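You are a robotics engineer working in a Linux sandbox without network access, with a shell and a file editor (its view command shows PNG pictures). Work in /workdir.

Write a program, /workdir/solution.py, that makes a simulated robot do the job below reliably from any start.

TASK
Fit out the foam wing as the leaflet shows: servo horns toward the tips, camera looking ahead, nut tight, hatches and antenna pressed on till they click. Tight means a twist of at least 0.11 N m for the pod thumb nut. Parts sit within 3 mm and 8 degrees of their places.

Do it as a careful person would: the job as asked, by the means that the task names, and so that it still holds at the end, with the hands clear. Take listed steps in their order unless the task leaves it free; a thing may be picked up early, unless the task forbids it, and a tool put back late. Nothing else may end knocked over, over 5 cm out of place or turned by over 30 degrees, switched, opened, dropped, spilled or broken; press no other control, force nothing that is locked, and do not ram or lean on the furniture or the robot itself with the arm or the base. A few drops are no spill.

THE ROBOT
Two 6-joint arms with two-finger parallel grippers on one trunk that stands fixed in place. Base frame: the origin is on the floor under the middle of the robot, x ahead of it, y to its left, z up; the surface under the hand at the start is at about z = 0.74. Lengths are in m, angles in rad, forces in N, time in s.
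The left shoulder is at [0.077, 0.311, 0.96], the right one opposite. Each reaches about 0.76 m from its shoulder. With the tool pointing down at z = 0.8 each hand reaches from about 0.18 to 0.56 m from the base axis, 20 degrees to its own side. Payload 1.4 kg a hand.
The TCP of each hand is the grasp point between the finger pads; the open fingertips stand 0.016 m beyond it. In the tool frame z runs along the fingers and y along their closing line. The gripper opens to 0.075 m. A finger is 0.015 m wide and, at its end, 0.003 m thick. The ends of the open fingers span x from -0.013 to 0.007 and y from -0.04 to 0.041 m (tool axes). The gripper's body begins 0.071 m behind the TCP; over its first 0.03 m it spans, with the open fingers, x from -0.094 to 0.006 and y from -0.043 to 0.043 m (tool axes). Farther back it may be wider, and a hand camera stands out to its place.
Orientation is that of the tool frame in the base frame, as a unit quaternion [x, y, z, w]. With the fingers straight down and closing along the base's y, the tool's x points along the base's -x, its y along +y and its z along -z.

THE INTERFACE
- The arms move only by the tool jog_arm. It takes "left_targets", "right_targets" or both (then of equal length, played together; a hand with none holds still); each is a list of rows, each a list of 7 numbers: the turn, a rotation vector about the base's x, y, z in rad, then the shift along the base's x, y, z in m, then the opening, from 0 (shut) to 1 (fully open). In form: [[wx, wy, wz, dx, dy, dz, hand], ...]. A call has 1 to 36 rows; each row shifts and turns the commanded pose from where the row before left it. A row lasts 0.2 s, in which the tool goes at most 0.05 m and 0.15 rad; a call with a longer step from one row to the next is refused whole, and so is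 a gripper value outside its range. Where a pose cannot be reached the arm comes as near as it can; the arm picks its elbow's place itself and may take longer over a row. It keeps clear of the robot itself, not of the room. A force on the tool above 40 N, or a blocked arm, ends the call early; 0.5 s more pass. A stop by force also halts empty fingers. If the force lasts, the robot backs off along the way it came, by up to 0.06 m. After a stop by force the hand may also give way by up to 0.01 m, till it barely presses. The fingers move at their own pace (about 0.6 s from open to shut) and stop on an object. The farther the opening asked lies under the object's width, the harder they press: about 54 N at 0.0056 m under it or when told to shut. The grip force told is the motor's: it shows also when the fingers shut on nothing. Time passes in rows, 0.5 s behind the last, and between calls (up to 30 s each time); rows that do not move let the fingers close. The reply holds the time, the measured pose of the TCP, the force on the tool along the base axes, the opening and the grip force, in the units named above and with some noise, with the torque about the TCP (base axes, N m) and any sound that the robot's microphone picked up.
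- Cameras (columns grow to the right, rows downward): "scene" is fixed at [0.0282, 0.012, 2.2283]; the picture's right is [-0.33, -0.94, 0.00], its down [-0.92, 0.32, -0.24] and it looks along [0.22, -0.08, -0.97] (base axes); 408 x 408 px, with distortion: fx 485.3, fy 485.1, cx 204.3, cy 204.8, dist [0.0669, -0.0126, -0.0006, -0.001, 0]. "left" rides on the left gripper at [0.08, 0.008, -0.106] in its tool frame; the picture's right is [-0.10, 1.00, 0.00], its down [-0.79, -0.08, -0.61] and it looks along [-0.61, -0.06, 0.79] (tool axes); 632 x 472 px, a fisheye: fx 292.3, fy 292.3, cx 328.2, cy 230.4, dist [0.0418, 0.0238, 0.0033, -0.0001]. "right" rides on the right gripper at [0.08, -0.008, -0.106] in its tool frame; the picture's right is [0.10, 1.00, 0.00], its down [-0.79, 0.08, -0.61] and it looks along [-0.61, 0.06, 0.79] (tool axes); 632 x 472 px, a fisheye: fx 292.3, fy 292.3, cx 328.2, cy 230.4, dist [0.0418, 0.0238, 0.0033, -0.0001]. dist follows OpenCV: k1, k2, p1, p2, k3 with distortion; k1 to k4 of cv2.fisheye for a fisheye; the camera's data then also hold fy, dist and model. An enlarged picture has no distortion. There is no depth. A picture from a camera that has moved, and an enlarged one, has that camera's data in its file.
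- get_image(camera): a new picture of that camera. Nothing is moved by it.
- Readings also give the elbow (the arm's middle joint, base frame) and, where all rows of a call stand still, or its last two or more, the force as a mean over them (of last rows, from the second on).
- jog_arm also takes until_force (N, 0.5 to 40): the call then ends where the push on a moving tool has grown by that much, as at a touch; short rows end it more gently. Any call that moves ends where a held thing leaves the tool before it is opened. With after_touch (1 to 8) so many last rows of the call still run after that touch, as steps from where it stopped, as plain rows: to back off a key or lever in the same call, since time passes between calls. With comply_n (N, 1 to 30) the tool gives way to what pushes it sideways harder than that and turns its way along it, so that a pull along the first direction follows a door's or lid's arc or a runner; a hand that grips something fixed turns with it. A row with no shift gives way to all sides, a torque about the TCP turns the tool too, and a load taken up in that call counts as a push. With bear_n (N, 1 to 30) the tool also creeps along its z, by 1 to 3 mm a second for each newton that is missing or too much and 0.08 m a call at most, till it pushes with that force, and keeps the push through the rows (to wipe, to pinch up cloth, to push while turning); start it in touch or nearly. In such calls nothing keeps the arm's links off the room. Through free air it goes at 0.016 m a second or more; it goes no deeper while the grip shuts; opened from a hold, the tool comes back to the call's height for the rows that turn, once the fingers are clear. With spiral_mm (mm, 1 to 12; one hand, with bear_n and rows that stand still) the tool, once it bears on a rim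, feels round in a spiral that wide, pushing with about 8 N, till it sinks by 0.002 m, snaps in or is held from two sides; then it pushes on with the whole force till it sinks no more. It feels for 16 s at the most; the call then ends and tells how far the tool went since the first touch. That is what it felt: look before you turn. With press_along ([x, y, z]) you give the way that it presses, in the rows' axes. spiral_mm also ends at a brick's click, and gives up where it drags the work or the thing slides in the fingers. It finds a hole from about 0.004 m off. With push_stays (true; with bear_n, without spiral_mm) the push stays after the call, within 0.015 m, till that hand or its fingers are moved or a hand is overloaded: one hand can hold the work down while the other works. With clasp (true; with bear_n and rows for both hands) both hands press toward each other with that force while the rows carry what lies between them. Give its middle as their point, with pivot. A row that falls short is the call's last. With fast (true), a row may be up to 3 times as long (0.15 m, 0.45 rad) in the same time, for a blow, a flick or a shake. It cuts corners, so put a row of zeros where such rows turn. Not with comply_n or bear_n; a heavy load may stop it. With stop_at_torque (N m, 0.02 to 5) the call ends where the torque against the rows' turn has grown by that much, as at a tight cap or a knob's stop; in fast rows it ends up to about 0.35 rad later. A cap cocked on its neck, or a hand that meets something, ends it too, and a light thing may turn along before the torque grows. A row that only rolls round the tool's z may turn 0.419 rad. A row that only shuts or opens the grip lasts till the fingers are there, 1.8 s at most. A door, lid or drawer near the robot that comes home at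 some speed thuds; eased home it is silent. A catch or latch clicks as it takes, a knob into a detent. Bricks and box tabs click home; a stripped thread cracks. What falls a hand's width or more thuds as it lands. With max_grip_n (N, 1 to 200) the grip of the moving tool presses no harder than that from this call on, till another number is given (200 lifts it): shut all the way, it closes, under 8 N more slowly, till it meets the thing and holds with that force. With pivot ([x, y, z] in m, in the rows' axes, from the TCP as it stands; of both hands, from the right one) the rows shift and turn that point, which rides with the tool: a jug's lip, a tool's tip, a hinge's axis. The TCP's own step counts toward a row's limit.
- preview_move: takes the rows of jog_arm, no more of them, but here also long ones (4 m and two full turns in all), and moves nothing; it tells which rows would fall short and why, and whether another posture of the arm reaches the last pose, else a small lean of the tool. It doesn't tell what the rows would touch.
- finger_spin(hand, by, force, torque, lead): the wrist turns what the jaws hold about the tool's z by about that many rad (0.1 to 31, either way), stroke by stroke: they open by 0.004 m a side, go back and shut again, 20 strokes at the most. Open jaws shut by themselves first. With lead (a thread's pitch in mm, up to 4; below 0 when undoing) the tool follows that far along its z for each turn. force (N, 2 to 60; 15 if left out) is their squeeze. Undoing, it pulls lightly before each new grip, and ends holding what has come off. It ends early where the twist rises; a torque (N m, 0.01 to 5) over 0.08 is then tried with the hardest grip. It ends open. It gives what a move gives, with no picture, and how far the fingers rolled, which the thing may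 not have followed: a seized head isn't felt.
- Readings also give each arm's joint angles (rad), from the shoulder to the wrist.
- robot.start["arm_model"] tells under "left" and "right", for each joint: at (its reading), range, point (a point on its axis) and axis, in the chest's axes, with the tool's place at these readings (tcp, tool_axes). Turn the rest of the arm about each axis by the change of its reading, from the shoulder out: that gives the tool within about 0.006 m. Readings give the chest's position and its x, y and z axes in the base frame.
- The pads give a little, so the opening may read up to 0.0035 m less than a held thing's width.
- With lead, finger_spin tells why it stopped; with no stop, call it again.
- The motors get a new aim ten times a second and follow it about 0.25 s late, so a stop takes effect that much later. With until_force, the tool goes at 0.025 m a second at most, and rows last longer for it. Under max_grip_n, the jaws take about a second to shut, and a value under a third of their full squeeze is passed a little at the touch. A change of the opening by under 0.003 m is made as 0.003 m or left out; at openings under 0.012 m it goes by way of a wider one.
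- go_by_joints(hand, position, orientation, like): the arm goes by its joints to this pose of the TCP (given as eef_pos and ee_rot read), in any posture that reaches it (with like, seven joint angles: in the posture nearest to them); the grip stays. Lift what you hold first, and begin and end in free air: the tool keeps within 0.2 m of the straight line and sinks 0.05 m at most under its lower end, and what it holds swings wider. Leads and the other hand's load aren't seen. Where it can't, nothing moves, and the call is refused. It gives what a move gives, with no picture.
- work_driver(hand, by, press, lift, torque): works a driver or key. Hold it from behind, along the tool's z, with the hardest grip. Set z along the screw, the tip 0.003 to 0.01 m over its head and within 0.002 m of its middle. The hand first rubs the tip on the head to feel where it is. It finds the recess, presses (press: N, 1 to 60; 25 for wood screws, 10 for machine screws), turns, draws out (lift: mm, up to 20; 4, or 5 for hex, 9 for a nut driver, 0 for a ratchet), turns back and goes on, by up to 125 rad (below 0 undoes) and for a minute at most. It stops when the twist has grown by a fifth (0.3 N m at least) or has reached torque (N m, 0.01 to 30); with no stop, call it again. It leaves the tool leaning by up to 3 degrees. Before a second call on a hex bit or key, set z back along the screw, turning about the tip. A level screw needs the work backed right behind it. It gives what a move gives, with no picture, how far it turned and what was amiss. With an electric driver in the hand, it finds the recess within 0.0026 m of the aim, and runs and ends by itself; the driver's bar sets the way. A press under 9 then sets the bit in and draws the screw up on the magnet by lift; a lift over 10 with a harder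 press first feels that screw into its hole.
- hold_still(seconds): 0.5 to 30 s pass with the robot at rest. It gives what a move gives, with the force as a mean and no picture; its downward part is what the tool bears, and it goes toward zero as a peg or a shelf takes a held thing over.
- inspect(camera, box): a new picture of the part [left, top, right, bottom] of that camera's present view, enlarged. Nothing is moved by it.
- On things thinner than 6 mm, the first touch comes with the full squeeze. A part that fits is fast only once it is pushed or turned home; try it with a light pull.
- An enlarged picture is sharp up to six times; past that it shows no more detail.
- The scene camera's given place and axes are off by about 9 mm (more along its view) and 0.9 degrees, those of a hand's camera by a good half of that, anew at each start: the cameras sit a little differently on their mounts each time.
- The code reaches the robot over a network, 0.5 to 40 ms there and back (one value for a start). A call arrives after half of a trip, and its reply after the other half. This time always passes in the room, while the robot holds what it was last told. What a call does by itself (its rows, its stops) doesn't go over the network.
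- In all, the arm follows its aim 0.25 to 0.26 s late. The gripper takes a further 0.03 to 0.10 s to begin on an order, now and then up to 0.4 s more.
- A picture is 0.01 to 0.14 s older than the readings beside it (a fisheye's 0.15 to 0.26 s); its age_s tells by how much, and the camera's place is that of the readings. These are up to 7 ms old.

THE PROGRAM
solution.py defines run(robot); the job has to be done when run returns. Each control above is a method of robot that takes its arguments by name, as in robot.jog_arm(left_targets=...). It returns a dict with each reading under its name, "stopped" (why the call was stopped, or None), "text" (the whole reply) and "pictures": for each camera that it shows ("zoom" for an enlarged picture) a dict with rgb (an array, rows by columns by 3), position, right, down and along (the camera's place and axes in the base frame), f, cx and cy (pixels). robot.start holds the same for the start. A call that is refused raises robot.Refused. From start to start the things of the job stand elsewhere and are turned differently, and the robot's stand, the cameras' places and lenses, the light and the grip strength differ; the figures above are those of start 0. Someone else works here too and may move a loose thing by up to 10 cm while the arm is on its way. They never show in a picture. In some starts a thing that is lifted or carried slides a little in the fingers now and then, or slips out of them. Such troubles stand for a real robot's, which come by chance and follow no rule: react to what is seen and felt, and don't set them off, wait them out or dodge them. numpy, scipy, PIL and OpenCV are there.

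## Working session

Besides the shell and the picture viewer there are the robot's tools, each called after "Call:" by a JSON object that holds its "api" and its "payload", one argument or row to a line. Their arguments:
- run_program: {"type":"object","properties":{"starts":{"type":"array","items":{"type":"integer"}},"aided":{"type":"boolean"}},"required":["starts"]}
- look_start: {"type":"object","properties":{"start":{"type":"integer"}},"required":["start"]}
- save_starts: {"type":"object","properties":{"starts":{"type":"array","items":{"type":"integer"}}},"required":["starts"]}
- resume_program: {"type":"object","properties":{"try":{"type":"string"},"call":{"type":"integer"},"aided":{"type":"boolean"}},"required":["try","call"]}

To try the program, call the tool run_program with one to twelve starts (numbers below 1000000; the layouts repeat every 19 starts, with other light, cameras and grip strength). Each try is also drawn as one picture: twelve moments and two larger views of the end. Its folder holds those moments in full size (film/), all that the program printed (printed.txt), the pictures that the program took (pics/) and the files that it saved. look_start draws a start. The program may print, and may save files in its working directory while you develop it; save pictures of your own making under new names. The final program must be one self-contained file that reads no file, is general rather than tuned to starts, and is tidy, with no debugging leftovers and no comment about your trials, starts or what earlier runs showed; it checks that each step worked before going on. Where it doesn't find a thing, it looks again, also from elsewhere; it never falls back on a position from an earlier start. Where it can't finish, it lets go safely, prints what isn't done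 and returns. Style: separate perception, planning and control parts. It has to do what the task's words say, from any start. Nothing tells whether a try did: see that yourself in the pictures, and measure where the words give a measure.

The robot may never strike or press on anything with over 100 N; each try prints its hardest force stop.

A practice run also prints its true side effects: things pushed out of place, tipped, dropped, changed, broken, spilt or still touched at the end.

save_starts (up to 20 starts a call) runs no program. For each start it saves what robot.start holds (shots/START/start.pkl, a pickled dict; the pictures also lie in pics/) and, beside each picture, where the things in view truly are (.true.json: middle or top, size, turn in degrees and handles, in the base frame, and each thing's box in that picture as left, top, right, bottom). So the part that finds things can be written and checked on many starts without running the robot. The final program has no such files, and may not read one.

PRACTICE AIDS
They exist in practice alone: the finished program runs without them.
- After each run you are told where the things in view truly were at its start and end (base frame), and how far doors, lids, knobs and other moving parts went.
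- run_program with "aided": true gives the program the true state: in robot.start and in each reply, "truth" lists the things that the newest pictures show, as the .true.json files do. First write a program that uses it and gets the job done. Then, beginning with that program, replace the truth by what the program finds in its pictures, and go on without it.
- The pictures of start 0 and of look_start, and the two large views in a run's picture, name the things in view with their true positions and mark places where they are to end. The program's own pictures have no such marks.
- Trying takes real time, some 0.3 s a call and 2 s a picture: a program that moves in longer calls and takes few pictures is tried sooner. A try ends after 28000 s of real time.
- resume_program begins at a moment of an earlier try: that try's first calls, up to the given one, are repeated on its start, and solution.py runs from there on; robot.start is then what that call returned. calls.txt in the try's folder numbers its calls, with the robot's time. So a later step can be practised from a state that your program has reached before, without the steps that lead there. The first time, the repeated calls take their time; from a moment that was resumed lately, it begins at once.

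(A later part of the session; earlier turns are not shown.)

```bash
cd /workdir; ls; wc -l src/*.py lib/*.py; cat env.sh
```

```text
__pycache__
build.py
ed.py
env.sh
exp1.py
fingercal.pkl
h.txt
kin0.pkl
kin1.pkl
lib
mont.py
partcal0.pkl
partcal1.pkl
partcal2.pkl
partcal3.pkl
partcal4.pkl
pics
runs
shots
show.py
solution.py
src
start0
t1.py
t2.py
t3.py
t4.py
t5.py
t6.py
t7.py
t8.py
v
wing_sfm.pkl
wing_sfm2.pkl
wing_sfm3.pkl
wing_sfm4.pkl
wingcal.pkl
   101 src/a_base.py
   160 src/b_shapes.py
   336 src/c_catalogue.py
   204 src/d_fit.py
   259 src/e_search.py
   129 src/f_calibration.py
   299 src/g_scene.py
   157 src/h_arm.py
   334 src/i_plan.py
   153 src/j_arm.py
   305 src/k_job.py
    93 lib/cal.py
  2437 lib/core.py
    53 lib/dev.py
    99 lib/devrun.py
    36 lib/fingercal.py
    23 lib/kinfit.py
    32 lib/partcal.py
    30 lib/partcal2.py
    33 lib/partcal3.py
    82 lib/sfm.py
    31 lib/surveycal.py
    38 lib/truthscene.py
    47 lib/wingcal.py
  5471 total
export OMP_NUM_THREADS=1 OPENBLAS_NUM_THREADS=1 MALLOC_TRIM_THRESHOLD_=1000000000 MALLOC_MMAP_THRESHOLD_=1000000000 PYTHONPATH=/workdir/lib:/workdir:$PYTHONPATH
cd /workdir
```

```bash
cd /workdir; cat lib/truthscene.py; cat t6.py; cat lib/devrun.py
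```

```text
from cal import *
import os
def frame_of(t,kind):
    K=KINDS[kind]; f=turn(Z,(t['yaw']+90)*DEG)
    if t['tilt']>60: f=f@turn(Y,np.pi/2)
    c=apply(f,K.shape.middle); return shift(t['centre'][0]*1000-c[0],t['centre'][1]*1000-c[1],t['foot_top_z'][0]*1000-apply(f,K.shape.corners)[:,2].min())@f
def extras(i):
    fn=f'/workdir/v/extra{i}.pkl'
    if not os.path.exists(fn):
        _,NOM,M=pickle.load(open('/workdir/fingercal.pkl','rb'))
        C,V=load_survey(i); S=Scene(C,{h:inv(NOM[h]) for h in HANDS}); l=survey_log(i)
        e=[e for e in l if e['tag']=='survey left2'][0]; v=View([Picture(e['pic'])],C.camera('left',camera_pose(e['pic'])@NOM['left']),V['left',0].blockers)
        v.pictures=[Picture(e['pic'],foam_balance(v,S.wing))]
        S.leaflet,sc=search_leaflet(v,S.wing)
        parts=[p for p in S.parts if p.name in('spar','nut','antenna','tail hatch','nose hatch')]
        for k in (0,1): S.search(V['right',k],parts,C.place('hatch tray')[:3,3])
        pickle.dump((S.wing,S.leaflet,{p.name:p.frame for p in parts},C.place('hatch tray')),open(fn,'wb'))
    return pickle.load(open(fn,'rb'))
def truth_scene(i):
    r=pickle.load(open(f'/workdir/shots/{i}/start.pkl','rb')); T=truth(i)
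    C=Calibration({h:Kinematics(r['arm_model'][h],np.array(r['chest position'])) for h in HANDS},{h:np.eye(4) for h in HANDS},['wing',*[t.name for t in TRAYS.values()]])
    _,NOM,M=pickle.load(open('/workdir/fingercal.pkl','rb')); C.mounts={h:inv(NOM[h]) for h in HANDS}
    S=Scene(C,C.mounts); wing,leaf,found,htray=extras(i)
    w=[t for t in T if t['name']=='foam wing'][0]; C.put('wing',shift(w['centre'][0]*1000,w['centre'][1]*1000,740)@turn(Z,(w['yaw']+90)*DEG))
    S.leaflet=S.wing@inv(wing)@leaf
    for t in T:
        k=NAMES.get(t['name'])
        p=next((p for p in S.parts if p.name==k and p.bearer is None),None)
        if p: p.bearer,p.frame,p.score='table',frame_of(t,k),1
    fins=sorted([p for p in S.parts if p.name=='fin' and p.bearer],key=lambda p:p.frame[0,3]); C.put('gear tray',fins[0].frame@inv(TRAYS['left'].holders[0][1]))
    if len(fins)<2: p=[p for p in S.parts if p.name=='fin'][1]; p.bearer,p.frame='table',C.place('gear tray')@TRAYS['left'].holders[1][1]
    sp=S.parts[0]; f=sp.frame@inv(TRAYS['right'].holders[0][1]); C.put('hatch tray',f if abs(heading(f))<1.5 else sp.frame@turn(Z,np.pi)@inv(TRAYS['right'].holders[0][1]))
    for p in S.parts:
        if p.bearer is None and found.get(p.name) is not None:
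            f=C.place('hatch tray')@inv(htray)@found[p.name]; p.bearer,p.frame='table',f
            low=apply(f,p.kind.shape.corners)[:,2].min()
            if low<740: p.frame=shift(0,0,740-low)@f
    return S
from truthscene import *
import time
def tl(h): return '%.0f'%(np.arccos(-h.tool[2,2])/DEG)
for i in map(int,sys.argv[1:]):
    S=truth_scene(i); P=Planner(S); out=[]; t0=time.time(); done=[]
    for seat in SEATS:
        parts=[p for p in S.parts if p.name==seat.kind and not p.seat and p.bearer]
        if not parts: out.append(seat.name[:8]+' absent'); continue
        msg=seat.name.replace('left ','L').replace('right ','R')[:6]+':'
        for leg in range(3):
            c,part=min(((P.plan(p,seat),p) for p in parts),key=lambda e:e[0].cost); parts=[part]
            if not c.take: msg+='NONE'; break
            msg+=f"{c.take.hand[0].upper()}{tl(c.take)}/{tl(c.leave)}" + (f"s{c.leave.short:.0f}" if c.leave.short else '')
            if c.seat is seat: msg+=f'({c.cost:.1f})'; break
            msg+='}' if c.seat else '>'; S.lay(part,c.leave.frame); part.seat=c.seat
        part.bearer,part.frame,part.seat='wing',seat.frame,seat; out.append(msg)
    print(i,'%.0fs'%(time.time()-t0),' '.join(out),flush=True)
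"""development wrapper: logging, annotated pictures, checkpoints"""
import core, os, traceback, glob, resource
from cal import *
from core import Rig, Arm, Job
T0=time.time(); ST=dict(calls=0,t=0,n=0,rig=None,verbose=True)
def log(*a):
    with open('log.txt','a') as f: print(f"[{ST['calls']} {ST['t']:.0f}s]",*a,file=f)
def guarded(fn):
    def run(robot):
        try: fn(robot)
        except Exception: log(traceback.format_exc()); print('CRASH',traceback.format_exc()[-300:])
    return run
def f6(s): return '('+' '.join(f'{x:.1f}' for x in s[:3])+' | '+' '.join(f'{x/DEG:.1f}' for x in s[3:])+')'
def f3(s): return '('+' '.join(f'{x:.1f}' for x in s)+')'
def wrap_method(cls,name):
    def deco(fn):
        orig=getattr(cls,name); setattr(cls,name,lambda self,*a,**k:fn(orig,self,*a,**k))
    return deco
@wrap_method(Rig,'call')
def _(orig,rig,control,**k):
    ST['calls']+=1; r=orig(rig,control,**k)
    if 't' in r: ST['t']=r['t']
    if 'truth' in r: ST['truth']=r['truth']
    if control not in('get_image','inspect'):
        h=k.get('hand') or ('left' if 'left_targets' in k else 'right'); a=rig.arms[h]; rows=np.array(k.get(h+'_targets',[[0]*7]))
        extra=[l for l in r['text'].split('\n') if not l.startswith(('left_','right_','t:','chest','truth')) and 'joints allow' not in l]
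        log(h[0].upper(),control[:6] if control!='jog_arm' else f'{len(rows)}r',f3(rows[:,3:6].sum(0)*1000),'->',f3(a.tool[:3,3]),'F',f3(a.force),f'w{a.width:.1f}',rel(h),{x:y for x,y in k.items() if 'targets' not in x} or '',' '.join(extra)[:400])
    return r
def snapshot(view,scene,tag='',extra=[]):
    items=[(WING,scene.wing)]*('wing' in scene.calibration.known)+[(TRAY,f) for _,f in scene.trays()]+scene.lying()+extra
    items=[(s,inv(view.camera)@f) for s,f in items]; p=scene.load(view.hand); ims=[]
    for pic in view.pictures:
        im=draw(pic,items,1,view.blockers)
        own=[(b[0],b[1]) for b in view.blockers]
        im=draw(pic,own[:1],1,view.blockers[1:],im=im); im=draw(pic,own[1:],1,view.blockers[:1],im=im)
        ims.append(np.pad(im,((0,632-im.shape[0]),(0,632-im.shape[1]),(0,0))) if im.shape[0]<632 else im[:632,:632])
    os.makedirs('an',exist_ok=True); cv2.imwrite(f"an/{ST['calls']:04d}{tag}.jpg",np.hstack(ims)[...,::-1],[cv2.IMWRITE_JPEG_QUALITY,88])
@wrap_method(Scene,'observe')
def _(orig,scene,hand,shots,opening,others):
    p=scene.load(hand); before=p and p.frame; C=scene.calibration; read=camera_pose(shots[-1])@inv(scene.nominal_mounts[hand]); rel0=inv(scene.wing)@C.tool(hand,read)
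    os.makedirs('obs',exist_ok=True); pickle.dump((scene,hand,[{k:v for k,v in s.items() if k!='rgb'}|{'rgb':cv2.imencode('.jpg',s['rgb'][...,::-1],[1,97])[1]} for s in shots],opening,others),open(f"obs/{ST['calls']:04d}.pkl",'wb'))
    v=orig(scene,hand,shots,opening,others); rel1=inv(scene.wing)@C.tool(hand,read); ST['view']=v
    log('look',hand[0].upper(),'wing' if scene.wing_seen else 'NO WING',f6(np.r_[rel1[:3,3]-rel0[:3,3],rotvec(rel1@inv(rel0))]),*(['load %.2f'%p.score,f6(as_step(p.frame@inv(before))),rel(hand),true_rel(p.name,ST['seat'].frame[:3,3]) if rel(hand) else ''] if p else []))
    snapshot(v,scene); return v
@wrap_method(Scene,'locate')
def _(orig,scene,view,part,*a,**k):
    b=scene.where(part); t=time.time(); ok=orig(scene,view,part,*a,**k); log('locate %.1fs'%(time.time()-t),part.name,ok,'%.2f'%part.score,f6(as_step(inv(b)@scene.where(part))),'up %.2f'%scene.where(part)[2,2],'oriented',part.oriented)
    snapshot(view,scene); return ok
_lc=core.lettering_contrast
def lc(view,kind,frame):
    c=_lc(view,kind,frame)
    if c is not None: log('lettering',kind.colour,'up %.1f'%frame[2,2],'%.3f'%c)
    return c
core.lettering_contrast=lc
@wrap_method(Scene,'check_seat')
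def _(orig,scene,view,part):
    r=orig(scene,view,part); log('SEAT',part.seat.name,r and 'h %.1f lean %.1f'%(r[0],r[1]/DEG),'%.2f'%part.score,f3(part.frame[:3,3]-part.seat.frame[:3,3]),true_rel(part.name,part.seat.frame[:3,3])); snapshot(view,scene); return r
@wrap_method(Scene,'watch_load')
def _(orig,scene,view,part,tool):
    b=part.frame; r=orig(scene,view,part,tool); log('watch',r,f6(as_step(inv(PADS)@part.frame@inv(b)@PADS))); snapshot(view,scene,extra=[(part.kind.shape,tool@part.frame)]); return r
@wrap_method(Scene,'search')
def _(orig,scene,view,parts,*a,**k):
    t=time.time(); orig(scene,view,parts,*a,**k); log('search %.0fs'%(time.time()-t),' '.join(f"{p.name[:5]}:{p.score:.2f}"+('*' if p.bearer and p.frame[2,2]<0.95 else '') for p in parts)); snapshot(view,scene)
def tl(h): return '%s tilt %.0f head %.0f open %.0f short %.1f'%(h.hand,np.arccos(-h.tool[2,2])/DEG,heading(h.tool@inv(DOWNWARD))/DEG,h.opening,h.short)
@wrap_method(Planner,'plan')
def _(orig,pl,part,seat,*a,**k):
    t=time.time(); c=orig(pl,part,seat,*a,**k)
    log('plan %.1fs'%(time.time()-t),seat.name,c.seat.name if c.seat else 'table','%.1f'%c.cost,*([tl(c.take),'>',tl(c.leave),'tip',f3(apply(c.take.grasp,(0,0,TIP))),'w',c.take.width] if c.take else [])); return c
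Job.note=lambda job,text:log('NOTE',text)
def rel(h):
    job=ST.get('job'); p=job and job.scene.load(h)
    if not p or not ST.get('seat'): return ''
    m=min((job.misfit(job.arms[h],p,s) for s in SEATS if s.kind==p.name),key=lambda m:np.linalg.norm(m[:3]))
    return 'rel '+f6(m) if np.linalg.norm(m[:2])<30 else ''
def checkpoint(job,tag):
    rig=job.rig; robot,rig.robot=rig.robot,None; reply=rig.reply; rig.reply={k:v for k,v in reply.items() if k!='pictures'}
    os.makedirs('cp',exist_ok=True); pickle.dump(job,open(f"cp/{ST['calls']:04d}_{tag.replace(' ','_')}.pkl",'wb')); rig.robot=robot
    log('=====',tag,'real %.0fs cpu %.0fs mem %d'%(time.time()-T0,time.process_time(),resource.getrusage(0).ru_maxrss/1024))
@wrap_method(Job,'fit')
def _(orig,job,seat,*a,**k):
    checkpoint(job,seat.name); ST['seat']=seat; ST['job']=job; return orig(job,seat,*a,**k)
def resume(robot,path):
    job=pickle.load(open(path,'rb')); job.rig.robot=robot; ST['calls']=int(os.path.basename(path)[:4])
    if 'left_eef_pos' in robot.start: job.rig.reply=robot.start
    for p in job.scene.parts:
        if p.seat: p.seat=seat(p.seat.name)
    job.done=[seat(s.name) for s in job.done]; ST['job']=job
    return job
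def seat(name): return next(s for s in SEATS if s.name==name)
def true_rel(kind,near=None):
    T=ST.get('truth')
    if not T: return ''
    w=next((t for t in T if t['name']=='foam wing'),None) or ST.get('wing_truth')
    if not w: return 'no wing'
    ST['wing_truth']=w; W=shift(w['centre'][0]*1000,w['centre'][1]*1000,740)@turn(Z,(w['yaw']+90)*DEG)
    c=[t for t in T if NAMES.get(t['name'])==kind]
    if not c: return 'not in truth'
    t=min(c,key=lambda t:np.linalg.norm(apply(inv(W),np.array(t['centre'])*1000)-(near if near is not None else 0)))
    return 'TRUE %s yaw %.0f tilt %.0f z %s'%(f3(apply(inv(W),np.array(t['centre'])*1000)+(2,0,0)),wrap(t['yaw']-w['yaw'],360),t['tilt'],[round(z*1000-740) for z in t['foot_top_z']])
```

```bash
cd /workdir; cat src/k_job.py
```

```text
# ======================================================================================
# Control: the job
# ======================================================================================


MOST_STRAIN = 4.5
FEELERS = [(0, 0), (0, 0), (0.7, 0), (-0.7, 0), (0, 0.7), (0, -0.7), (0, 0)]


def focus_on(kind, frame, border=12):
    return apply(frame, kind.shape.middle), kind.shape.extent + border


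class Job:
    def __init__(self, rig):
        self.rig, self.arms, self.scene, self.planner = rig, rig.arms, rig.scene, rig.planner
        self.done = []      # the seats that are finished

    # ---- finding things

    def survey(self):
        """Calibrates both hands and finds the wing, the leaflet, the trays and the parts."""
        self.arms["right"].park()
        for arm in self.arms.values():
            arm.other.park()
            self.calibrate(arm)
            self.survey_tray(arm)

    def calibrate(self, arm):
        scene, calibration, hand = self.scene, self.rig.calibration, arm.hand
        for y, swing in ((60, 10), (-60, 25), (160, -10), (160, 35)):
            arm.travel(shift(290, SIDE[hand] * y, 960) @ turn(Z, -SIDE[hand] * swing * DEG) @ DOWNWARD)
            shots = arm.shoot((apply(arm.tool, (-10, 0, 0)), 55))
            calibration.mounts[hand], support = fit_mount([Picture(shot) for shot in shots], scene.nominal_mounts[hand], round(arm.width))
            view = scene.observe(hand, shots, arm.width, [])
            if support > 0.5 and (scene.wing_seen or scene.find_anew(view, "wing")):
                scene.balance[hand] = foam_balance(view, scene.wing)
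                if scene.leaflet is None:
                    scene.leaflet, _ = search_leaflet(view, scene.wing)
                return
        raise Trouble(f"the {hand} camera does not find the wing")

    def survey_tray(self, arm):
        scene, name, used = self.scene, TRAYS[arm.hand].name, []
        centre = apply(scene.wing, (0, SIDE[arm.hand] * 340, 0))
        for _ in range(3):
            view = arm.look_at(centre, 310, [(centre + 75 * way * X, 110) for way in (-1, 1)], used)
            used.append(unit(centre - view.camera[:3, 3]))
            if name in self.rig.calibration.known or scene.find_anew(view, name, SIDE[arm.hand]):
                centre = self.rig.calibration.place(name)[:3, 3]
                parts = [part for part in scene.parts if part.kind.tray == arm.hand]
                scene.search(view, parts, centre)
                if all(part.score > LIKELY for part in parts):
                    return

    def look_around(self, point, distance, radius, used):
        """A new view of a point, by the hand that has it best in reach."""
        arm = min(self.arms.values(), key=lambda arm: np.linalg.norm(point - self.rig.calibration.kinematics[arm.hand].base))
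        arm.other.park()
        view = arm.look_at(point, distance, [(point, radius)], used)
        if view is None:
            raise Trouble("there is no place to look from")
        used.append(unit(point - view.camera[:3, 3]))
        return view

    def find(self, part):
        """Looks for a part: near where it was last, then over its tray, then over the whole table."""
        scene, tray = self.scene, self.rig.calibration.place(TRAYS[part.kind.tray].name)[:3, 3]
        places = [(np.r_[part.lost_at[:2], TABLE], 230)] * 2 if part.lost_at is not None else []
        places += [(tray, 290)] * 2 + [(apply(scene.wing, (x, y, 0)), 300) for x in (-40, 130) for y in (130, -130, 380, -380)]
        used = []
        for number, (point, distance) in enumerate(places):
            used = used if number and np.allclose(point, places[number - 1][0]) else []
            scene.search(self.look_around(point, distance, 0.45 * distance, used), [part], point)
            if part.score > (SURE if number < 2 else LIKELY):
                return
        if not part.lies:
            raise Trouble(f"the {part.name} is not to be found")

    def find_lettering(self, part):
        """Looks at a part from other sides until it is known which way up it lies."""
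        used = [-Z]
        for _ in range(4):
            if not part.oriented:
                point, radius = focus_on(part.kind, self.scene.where(part))
                self.scene.locate(self.look_around(point, 170, radius, used), part)
        part.oriented = True

    def find_wing(self):
        used = []
        for _ in range(3):
            view = self.look_around(self.scene.wing[:3, 3], 340, 150, used)
            if self.scene.wing_seen or self.scene.find_anew(view, "wing"):
                return
        raise Trouble("the wing is not to be found")

    # ---- taking a part

    def choose(self, seat):
        """The part for a seat and its next carry."""
        parts = [part for part in self.scene.parts if part.name == seat.kind and part.seat not in self.done]
        for part in parts:
            if not any(other.lies for other in parts):
                self.find(part)
        plans = []
        for part in sorted((part for part in parts if part.lies), key=lambda part: part.seat is None):
            if all(carry.cost > 2 for carry, _ in plans):
                plans.append((self.planner.plan(part, seat), part))
        carry, part = min(plans, key=lambda pair: pair[0].cost)
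        if not carry.take:
            raise Trouble(f"there is no way to bring the {seat.kind} to its place")
        return part, carry

    def approach(self, part, hold):
        """Looks at a part from close by.  Gives the hold as it is to be, or None if it needs a new plan."""
        arm, scene = self.arms[hold.hand], self.scene
        arm.other.park()
        arm.opening = hold.opening
        arm.travel(shift(*35 * way_out(hold.tool)) @ hold.tool @ shift(0, 0, -20))
        view = arm.look(focus_on(part.kind, hold.frame, 20))
        if not (scene.check_seat(view, part) if part.seat else scene.locate(view, part)):
            scene.lose(part, hold.frame[:3, 3])
            scene.search(view, [part], part.lost_at)
            return None
        scene.review(view, part)
        if not part.oriented:
            self.find_lettering(part)
            return None
        return self.planner.still_fits(part, hold)

    def take(self, part, hold):
        arm, tool = self.arms[hold.hand], hold.tool
        for height, stride in ((16, 20), (6, 6), (0, 4)):
            arm.move(shift(*height * way_out(tool)) @ tool, stride=stride)
        arm.settle(tool, 1.2, 3)
        if gap(arm.tool, tool)[0] > 4:
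            raise Trouble(f"the fingers did not get around the {part.name}")
        arm.set_opening(0)
        if not -4 < arm.width - hold.width < 2:
            part.score = 0.0
            raise Trouble(f"the fingers did not close on the {part.name}")
        planned, found = inv(hold.symmetry @ hold.grasp), inv(arm.tool) @ hold.frame
        part.bearer, part.frame = hold.hand, slipped(planned, as_step(inv(PADS) @ found @ inv(planned) @ PADS) * IN_PLANE)
        part.seat, part.score, arm.grip_width = None, 0.75, hold.width
        arm.rise(45)

    # ---- leaving a part

    def look_at_load(self, arm, part):
        return arm.look(focus_on(part.kind, arm.tool @ part.frame))

    def let_go(self, arm, part, hold):
        self.scene.lay(part, hold.frame @ hold.symmetry)
        arm.set_opening(hold.opening)
        arm.rise(45, way_out(arm.tool))

    def set_down(self, part, frame=None):
        """Sets a held part down on the table, in the given pose if it can be."""
        arm = self.arms[part.bearer]
        hold = None if frame is None else self.planner.leaving(part, arm.grip_width, frame, self.planner.obstacles())[1]
        for _ in range(3):
            hold = hold or self.planner.put_aside(part, arm.grip_width)
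            if hold is None:
                raise Trouble(f"there is no way to set the {part.name} down")
            arm.travel(shift(0, 0, 30) @ hold.tool)
            self.look_at_load(arm, part)
            if hold := self.planner.leaving(part, arm.grip_width, hold.frame, self.planner.obstacles())[1]:
                arm.move(shift(0, 0, 10) @ hold.tool, stride=10)
                arm.move(shift(0, 0, 2) @ hold.tool, stride=4)
                arm.move(shift(0, 0, -1.5) @ hold.tool, stride=2)
                self.let_go(arm, part, hold)
                return
        raise Trouble(f"the {part.name} keeps slipping")

    def hold_for(self, part, seat):
        arm = self.arms[part.bearer]
        _, hold = self.planner.leaving(part, arm.grip_width, self.scene.wing @ seat.frame, self.planner.obstacles(), seat)
        if hold is None:
            raise Trouble(f"the {part.name} cannot be put in as it is held")
        return hold

    def misfit(self, arm, part, seat):
        """How a held part lies relative to its seat, as a step in the wing's axes."""
        frame = inv(self.scene.wing) @ arm.tool @ part.frame
        home = seat.frame @ nearest_symmetry(part.kind, seat.frame, frame)
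        foot = np.r_[0, 0, 0 if frame[2, 2] > 0 else part.kind.shape.high[2]]
        return np.r_[apply(frame, foot) - apply(home, foot), rotvec(frame @ inv(home))]

    def steer(self, arm, part, seat, aim, rows=1):
        """Moves a held part toward a point (x, y, z) off its seat, and rights it if it leans."""
        misfit, wing = self.misfit(arm, part, seat), pose(rotation=self.scene.wing[:3, :3])
        righting = -misfit[3:] * (np.abs(misfit[3:]) * part.kind.shape.extent > 0.25)
        foot = apply(self.scene.wing @ shift(*misfit[:3]) @ seat.frame, (0, 0, 0))
        goal = shift(*foot) @ wing @ from_step(np.r_[aim - misfit[:3], righting]) @ inv(wing) @ shift(*-foot) @ arm.tool
        arm.move(goal, stride=max(gap(goal, arm.tool)[0] / (rows - 0.1), 0.1))

    def lower(self, arm, part, seat, aside, depth):
        """Lowers a held part in small steps while it is kept over its seat, until it is down at `depth` or
        stays up.  The arm is soft, so a few steps too many press only lightly.  Gives their sum."""
        strain = 0.0
        for _ in range(16):
            before = self.misfit(arm, part, seat)
            off = np.abs(before[:2] - aside).max()
            if before[2] < depth + 0.4 or strain > MOST_STRAIN:
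                break
            if before[2] < seat.caught:
                height = depth - 0.5
            else:
                height = min(max(before[2] - 2, seat.rim + 2 * (off - 0.7) if off > 0.7 else depth - 0.5), before[2] + 0.3)
            self.steer(arm, part, seat, np.r_[aside, height], 2)
            after = self.misfit(arm, part, seat)[2]
            strain = max(strain + after - height, 0) if after < seat.rim + 1.5 else 0
        return strain

    def insert(self, part, seat):
        """Brings a held part into its seat until it is caught there, and lets it go."""
        arm, scene = self.arms[part.bearer], self.scene
        hold = self.hold_for(part, seat)
        arm.travel(shift(0, 0, seat.rim + 25 - hold.short) @ hold.tool)
        self.look_at_load(arm, part)
        if not scene.wing_seen:
            raise Trouble("the wing is not where it was")
        for attempt, aside in enumerate(FEELERS):
            hold = self.hold_for(part, seat)
            self.steer(arm, part, seat, np.r_[aside, seat.rim + 6], 4)
            if attempt == 0:
                self.look_at_load(arm, part)
            if part.kind.thin and attempt % 3 == 0:
                self.watch_from_side(arm, part)
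                hold = self.hold_for(part, seat)
            strain = self.lower(arm, part, seat, np.array(aside), min(hold.short, seat.caught - 1))
            self.rig.calibration.loosen("wing", 0.5, 0.15)
            self.look_at_load(arm, part)
            if self.misfit(arm, part, seat)[2] < seat.caught + 0.6:
                self.hand_over(arm, part, seat, hold)
                return
            arm.jog([np.r_[0, 0, (strain + 14) / 3, 0, 0, 0]] * 3)
        raise Trouble(f"the {part.name} does not go in")

    def hand_over(self, arm, part, seat, hold):
        self.let_go(arm, part, hold)
        part.bearer, part.frame, part.seat = "wing", seat.frame @ hold.symmetry, seat
        self.rig.calibration.loosen("wing", 1, 0.3)

    def watch_from_side(self, arm, part):
        """Has the other hand's camera measure how a thin part is held."""
        tool, used = arm.tool, []
        point, radius = focus_on(part.kind, tool @ part.frame)
        across = tool[:3, 1] * np.sign(tool[:3, 1] @ (point - self.rig.calibration.kinematics[arm.other.hand].base))
        for _ in range(2):
            view = arm.other.look_at(point, 130 + radius, [(point, radius)], used, unit(across - 0.6 * Z))
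            if view is None or self.scene.wing_seen and self.scene.watch_load(view, part, arm.tool):
                return
            used.append(unit(point - view.camera[:3, 3]))

    def secure(self, part, seat):
        arm = min(self.arms.values(), key=lambda arm: gap(arm.tool, self.scene.where(part))[0])
        return self.scene.check_seat(arm.look(focus_on(part.kind, self.scene.where(part))), part)

    # ---- the order of work

    def advance(self, seat):
        """Takes the work on a seat one carry further; tells whether the seat is finished."""
        part, carry = self.choose(seat)
        if hold := self.approach(part, carry.take):
            self.take(part, hold)
            if carry.seat is None:
                self.set_down(part, carry.leave.frame)
            else:
                self.insert(part, carry.seat)
        if part.seat is seat:
            self.secure(part, seat)
        return part.seat is seat

    def recover(self):
        """Frees both hands and lifts them clear."""
        for arm in self.arms.values():
            part = self.scene.load(arm.hand)
            if not part and arm.tool[2, 3] < TABLE + 70:
                arm.set_opening(max(arm.opening, arm.width + 8))
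            if arm.tool[2, 3] < TABLE + 70:
                arm.rise(50)
            if part:
                self.set_down(part)

    def fit(self, seat):
        for _ in range(8):
            try:
                self.recover()
                if self.advance(seat):
                    self.done.append(seat)
                    return True
            except Trouble as trouble:
                self.note(f"{seat.name}: {trouble}")
        return False

    def note(self, text):
        print(text)


def run(robot):
    job = Job(Rig(robot))
    job.survey()
    for seat in SEATS:
        job.fit(seat)
```

```bash
cd /workdir; cat src/j_arm.py; cat src/a_base.py | grep -E "^def |^[A-Z_, ]+ =" 
```

```text
# ======================================================================================
# Control: the arms and their cameras
# ======================================================================================


class Trouble(Exception):
    """A step did not work as planned."""


class Rig:
    """The robot, with what is known of it and of the scene."""

    def __init__(self, robot):
        self.robot, self.reply = robot, robot.start
        chest = np.array(robot.start["chest position"])
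        kinematics = {hand: Kinematics(robot.start["arm_model"][hand], chest) for hand in HANDS}
        mounts = {hand: inv(tool_pose(robot.start, hand)) @ camera_pose(robot.start["pictures"][hand]) for hand in HANDS}
        self.calibration = Calibration(kinematics, dict(mounts), ["wing"] + [tray.name for tray in TRAYS.values()])
        self.scene = Scene(self.calibration, mounts)
        self.planner = Planner(self.scene)
        self.arms = {hand: Arm(self, hand, Picture(robot.start["pictures"][hand])) for hand in HANDS}

    def call(self, control, **arguments):
        try:
            reply = getattr(self.robot, control)(**arguments)
        except self.robot.Refused as refusal:
            raise Trouble(f"{control} was refused: {refusal}") from refusal
        if "left_eef_pos" in reply:
            self.reply = reply
        return reply


class Arm:
    """One arm.  Poses are true ones; the calibration turns them into what the motors read."""
    ROW_SHIFT, ROW_TURN, MOST_ROWS = 45.0, 0.14, 36

    def __init__(self, rig, hand, lens):
        self.rig, self.hand, self.lens = rig, hand, lens
        self.opening = FULL_OPENING     # as last asked for
        self.grip_width = 0.0           # of what the fingers hold

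    @property
    def other(self):
        return next(arm for arm in self.rig.arms.values() if arm is not self)

    @property
    def read(self):
        return tool_pose(self.rig.reply, self.hand)

    @property
    def tool(self):
        return self.rig.calibration.tool(self.hand, self.read)

    @property
    def width(self):
        return 1000 * self.rig.reply[f"{self.hand}_gripper_width"]

    @property
    def force(self):
        return np.array(self.rig.reply[f"{self.hand}_contact_force"])

    def as_obstacles(self):
        part = self.rig.scene.load(self.hand)
        load = [(part.kind.shape, self.tool @ part.frame)] if part else []
        return arm_obstacles(self.rig.calibration.kinematics[self.hand], self.tool, self.width) + load

    def jog(self, steps, **options):
        """Sends steps (shift, rotation vector) as rows; tells why they were stopped, if they were."""
        rows = [[*map(float, step[3:]), *(float(value) / 1000 for value in step[:3]), self.opening / FULL_OPENING] for step in steps]
        for first in range(0, len(rows), self.MOST_ROWS):
            reply = self.rig.call("jog_arm", **{f"{self.hand}_targets": rows[first:first + self.MOST_ROWS]}, **options)
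            self.mind_load()
            if reply["stopped"]:
                return reply["stopped"]
        return None

    def mind_load(self):
        part = self.rig.scene.load(self.hand)
        if part and self.width < max(0.4 * self.grip_width, self.grip_width - 12):
            self.rig.scene.lose(part, self.tool[:3, 3])
            raise Trouble(f"the {part.name} slipped out of the fingers")

    def steps_through(self, tools, stride=ROW_SHIFT):
        """Even steps from where the arm is through a list of poses."""
        reads = np.array([self.read, *self.rig.calibration.reading(self.hand, np.array(tools))])
        turns = Rotation.from_matrix(reads[:, :3, :3])
        effort = np.maximum(np.linalg.norm(np.diff(reads[:, :3, 3], axis=0), axis=1) / stride,
                            (turns[1:] * turns[:-1].inv()).magnitude() / self.ROW_TURN)
        along = np.r_[0, np.cumsum(effort + 1e-6)]
        marks = np.linspace(0, along[-1], math.ceil(along[-1]) + 1)
        places, turns = np.c_[[np.interp(marks, along, column) for column in reads[:, :3, 3].T]].T, Slerp(along, turns)(marks)
        return np.c_[np.diff(places, axis=0), (turns[1:] * turns[:-1].inv()).as_rotvec()]

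    def move(self, *tools, stride=ROW_SHIFT, **options):
        return self.jog(self.steps_through(tools, stride), **options)

    def settle(self, tool, tolerance, tries=3):
        """Corrects the arm's place until the fingertips are within a tolerance of where they should be."""
        for _ in range(tries):
            distance, angle = gap(self.tool @ shift(0, 0, TIP), tool @ shift(0, 0, TIP))
            if distance < tolerance and angle < 0.02 * tolerance:
                break
            self.move(tool)

    def travel(self, goal):
        """Goes to a pose by a route that is clear of everything."""
        if max(gap(self.tool, goal) * np.array([1, 100])) < 4:
            return
        route = self.rig.planner.route(self.hand, self.tool, goal, max(self.width, self.opening), self.other.as_obstacles())
        if route is None:
            raise Trouble(f"there is no free way for the {self.hand} arm")
        stopped = self.move(*route)
        if stopped or max(gap(self.tool, goal) * np.array([1, 100])) > 25:
            raise Trouble(f"the {self.hand} arm did not arrive: {stopped or 'it fell short'}")

    def park(self):
        self.travel(self.rig.planner.parking(self.hand))

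    def set_opening(self, opening, **options):
        self.opening = float(np.clip(opening, 0, FULL_OPENING))
        self.jog([np.zeros(6)], **options)

    def shoot(self, *focuses):
        """A picture, and an enlarged one of each (point, radius)."""
        time.sleep(0.35)        # pictures are older than the readings
        shots = [self.rig.call("get_image", camera=self.hand)["pictures"][self.hand]]
        back = inv(self.rig.calibration.camera(self.hand, self.read))
        for point, radius in focuses:
            local = apply(back, point)
            if self.lens.holds(local):
                half = int(np.clip(radius / self.lens.pixel_size(local), 53, 200))
                centre = np.clip(self.lens.project(local), half, self.lens.size - half).astype(int)
                box = [*(centre - half).tolist(), *(centre + half).tolist()]
                shots.insert(0, self.rig.call("inspect", camera=self.hand, box=box)["pictures"]["zoom"])
        return shots

    def look(self, *focuses):
        return self.rig.scene.observe(self.hand, self.shoot(*focuses), self.width, self.other.as_obstacles())

    def look_at(self, point, distance, focuses, used=(), along=-Z):
        """Goes to where the camera sees a point well and looks; gives None if there is no such place."""
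        choices = [self.rig.planner.viewpoint(self.hand, point, distance * farther, self.other.as_obstacles(), used, along) + (farther,)
                   for farther in (1, 1.25, 1.6, 2)]
        _, tool, _ = min(choices, key=lambda choice: choice[0] + 2.5 * choice[2])
        if tool is None:
            return None
        self.travel(tool)
        return self.look(*focuses)

    def rise(self, height, way=Z):
        self.move(shift(*height * way) @ self.tool, stride=15)


X, Y, Z = np.eye(3)
DEG = np.pi / 180
def pose(position=(0, 0, 0), rotation=None):
def shift(x, y, z):
def turn(axis, angle=1.0):
def inv(frame):
def apply(frame, points):
def unit(vectors):
def dot(a, b):
def rotvec(frame):
def as_step(frame):
def from_step(step):
def heading(frame):
def wrap(angle, period=2 * np.pi):
def gap(a, b):
def skew(v):
def adjoint(frame):
def spread(shift_mm, turn_deg):
```

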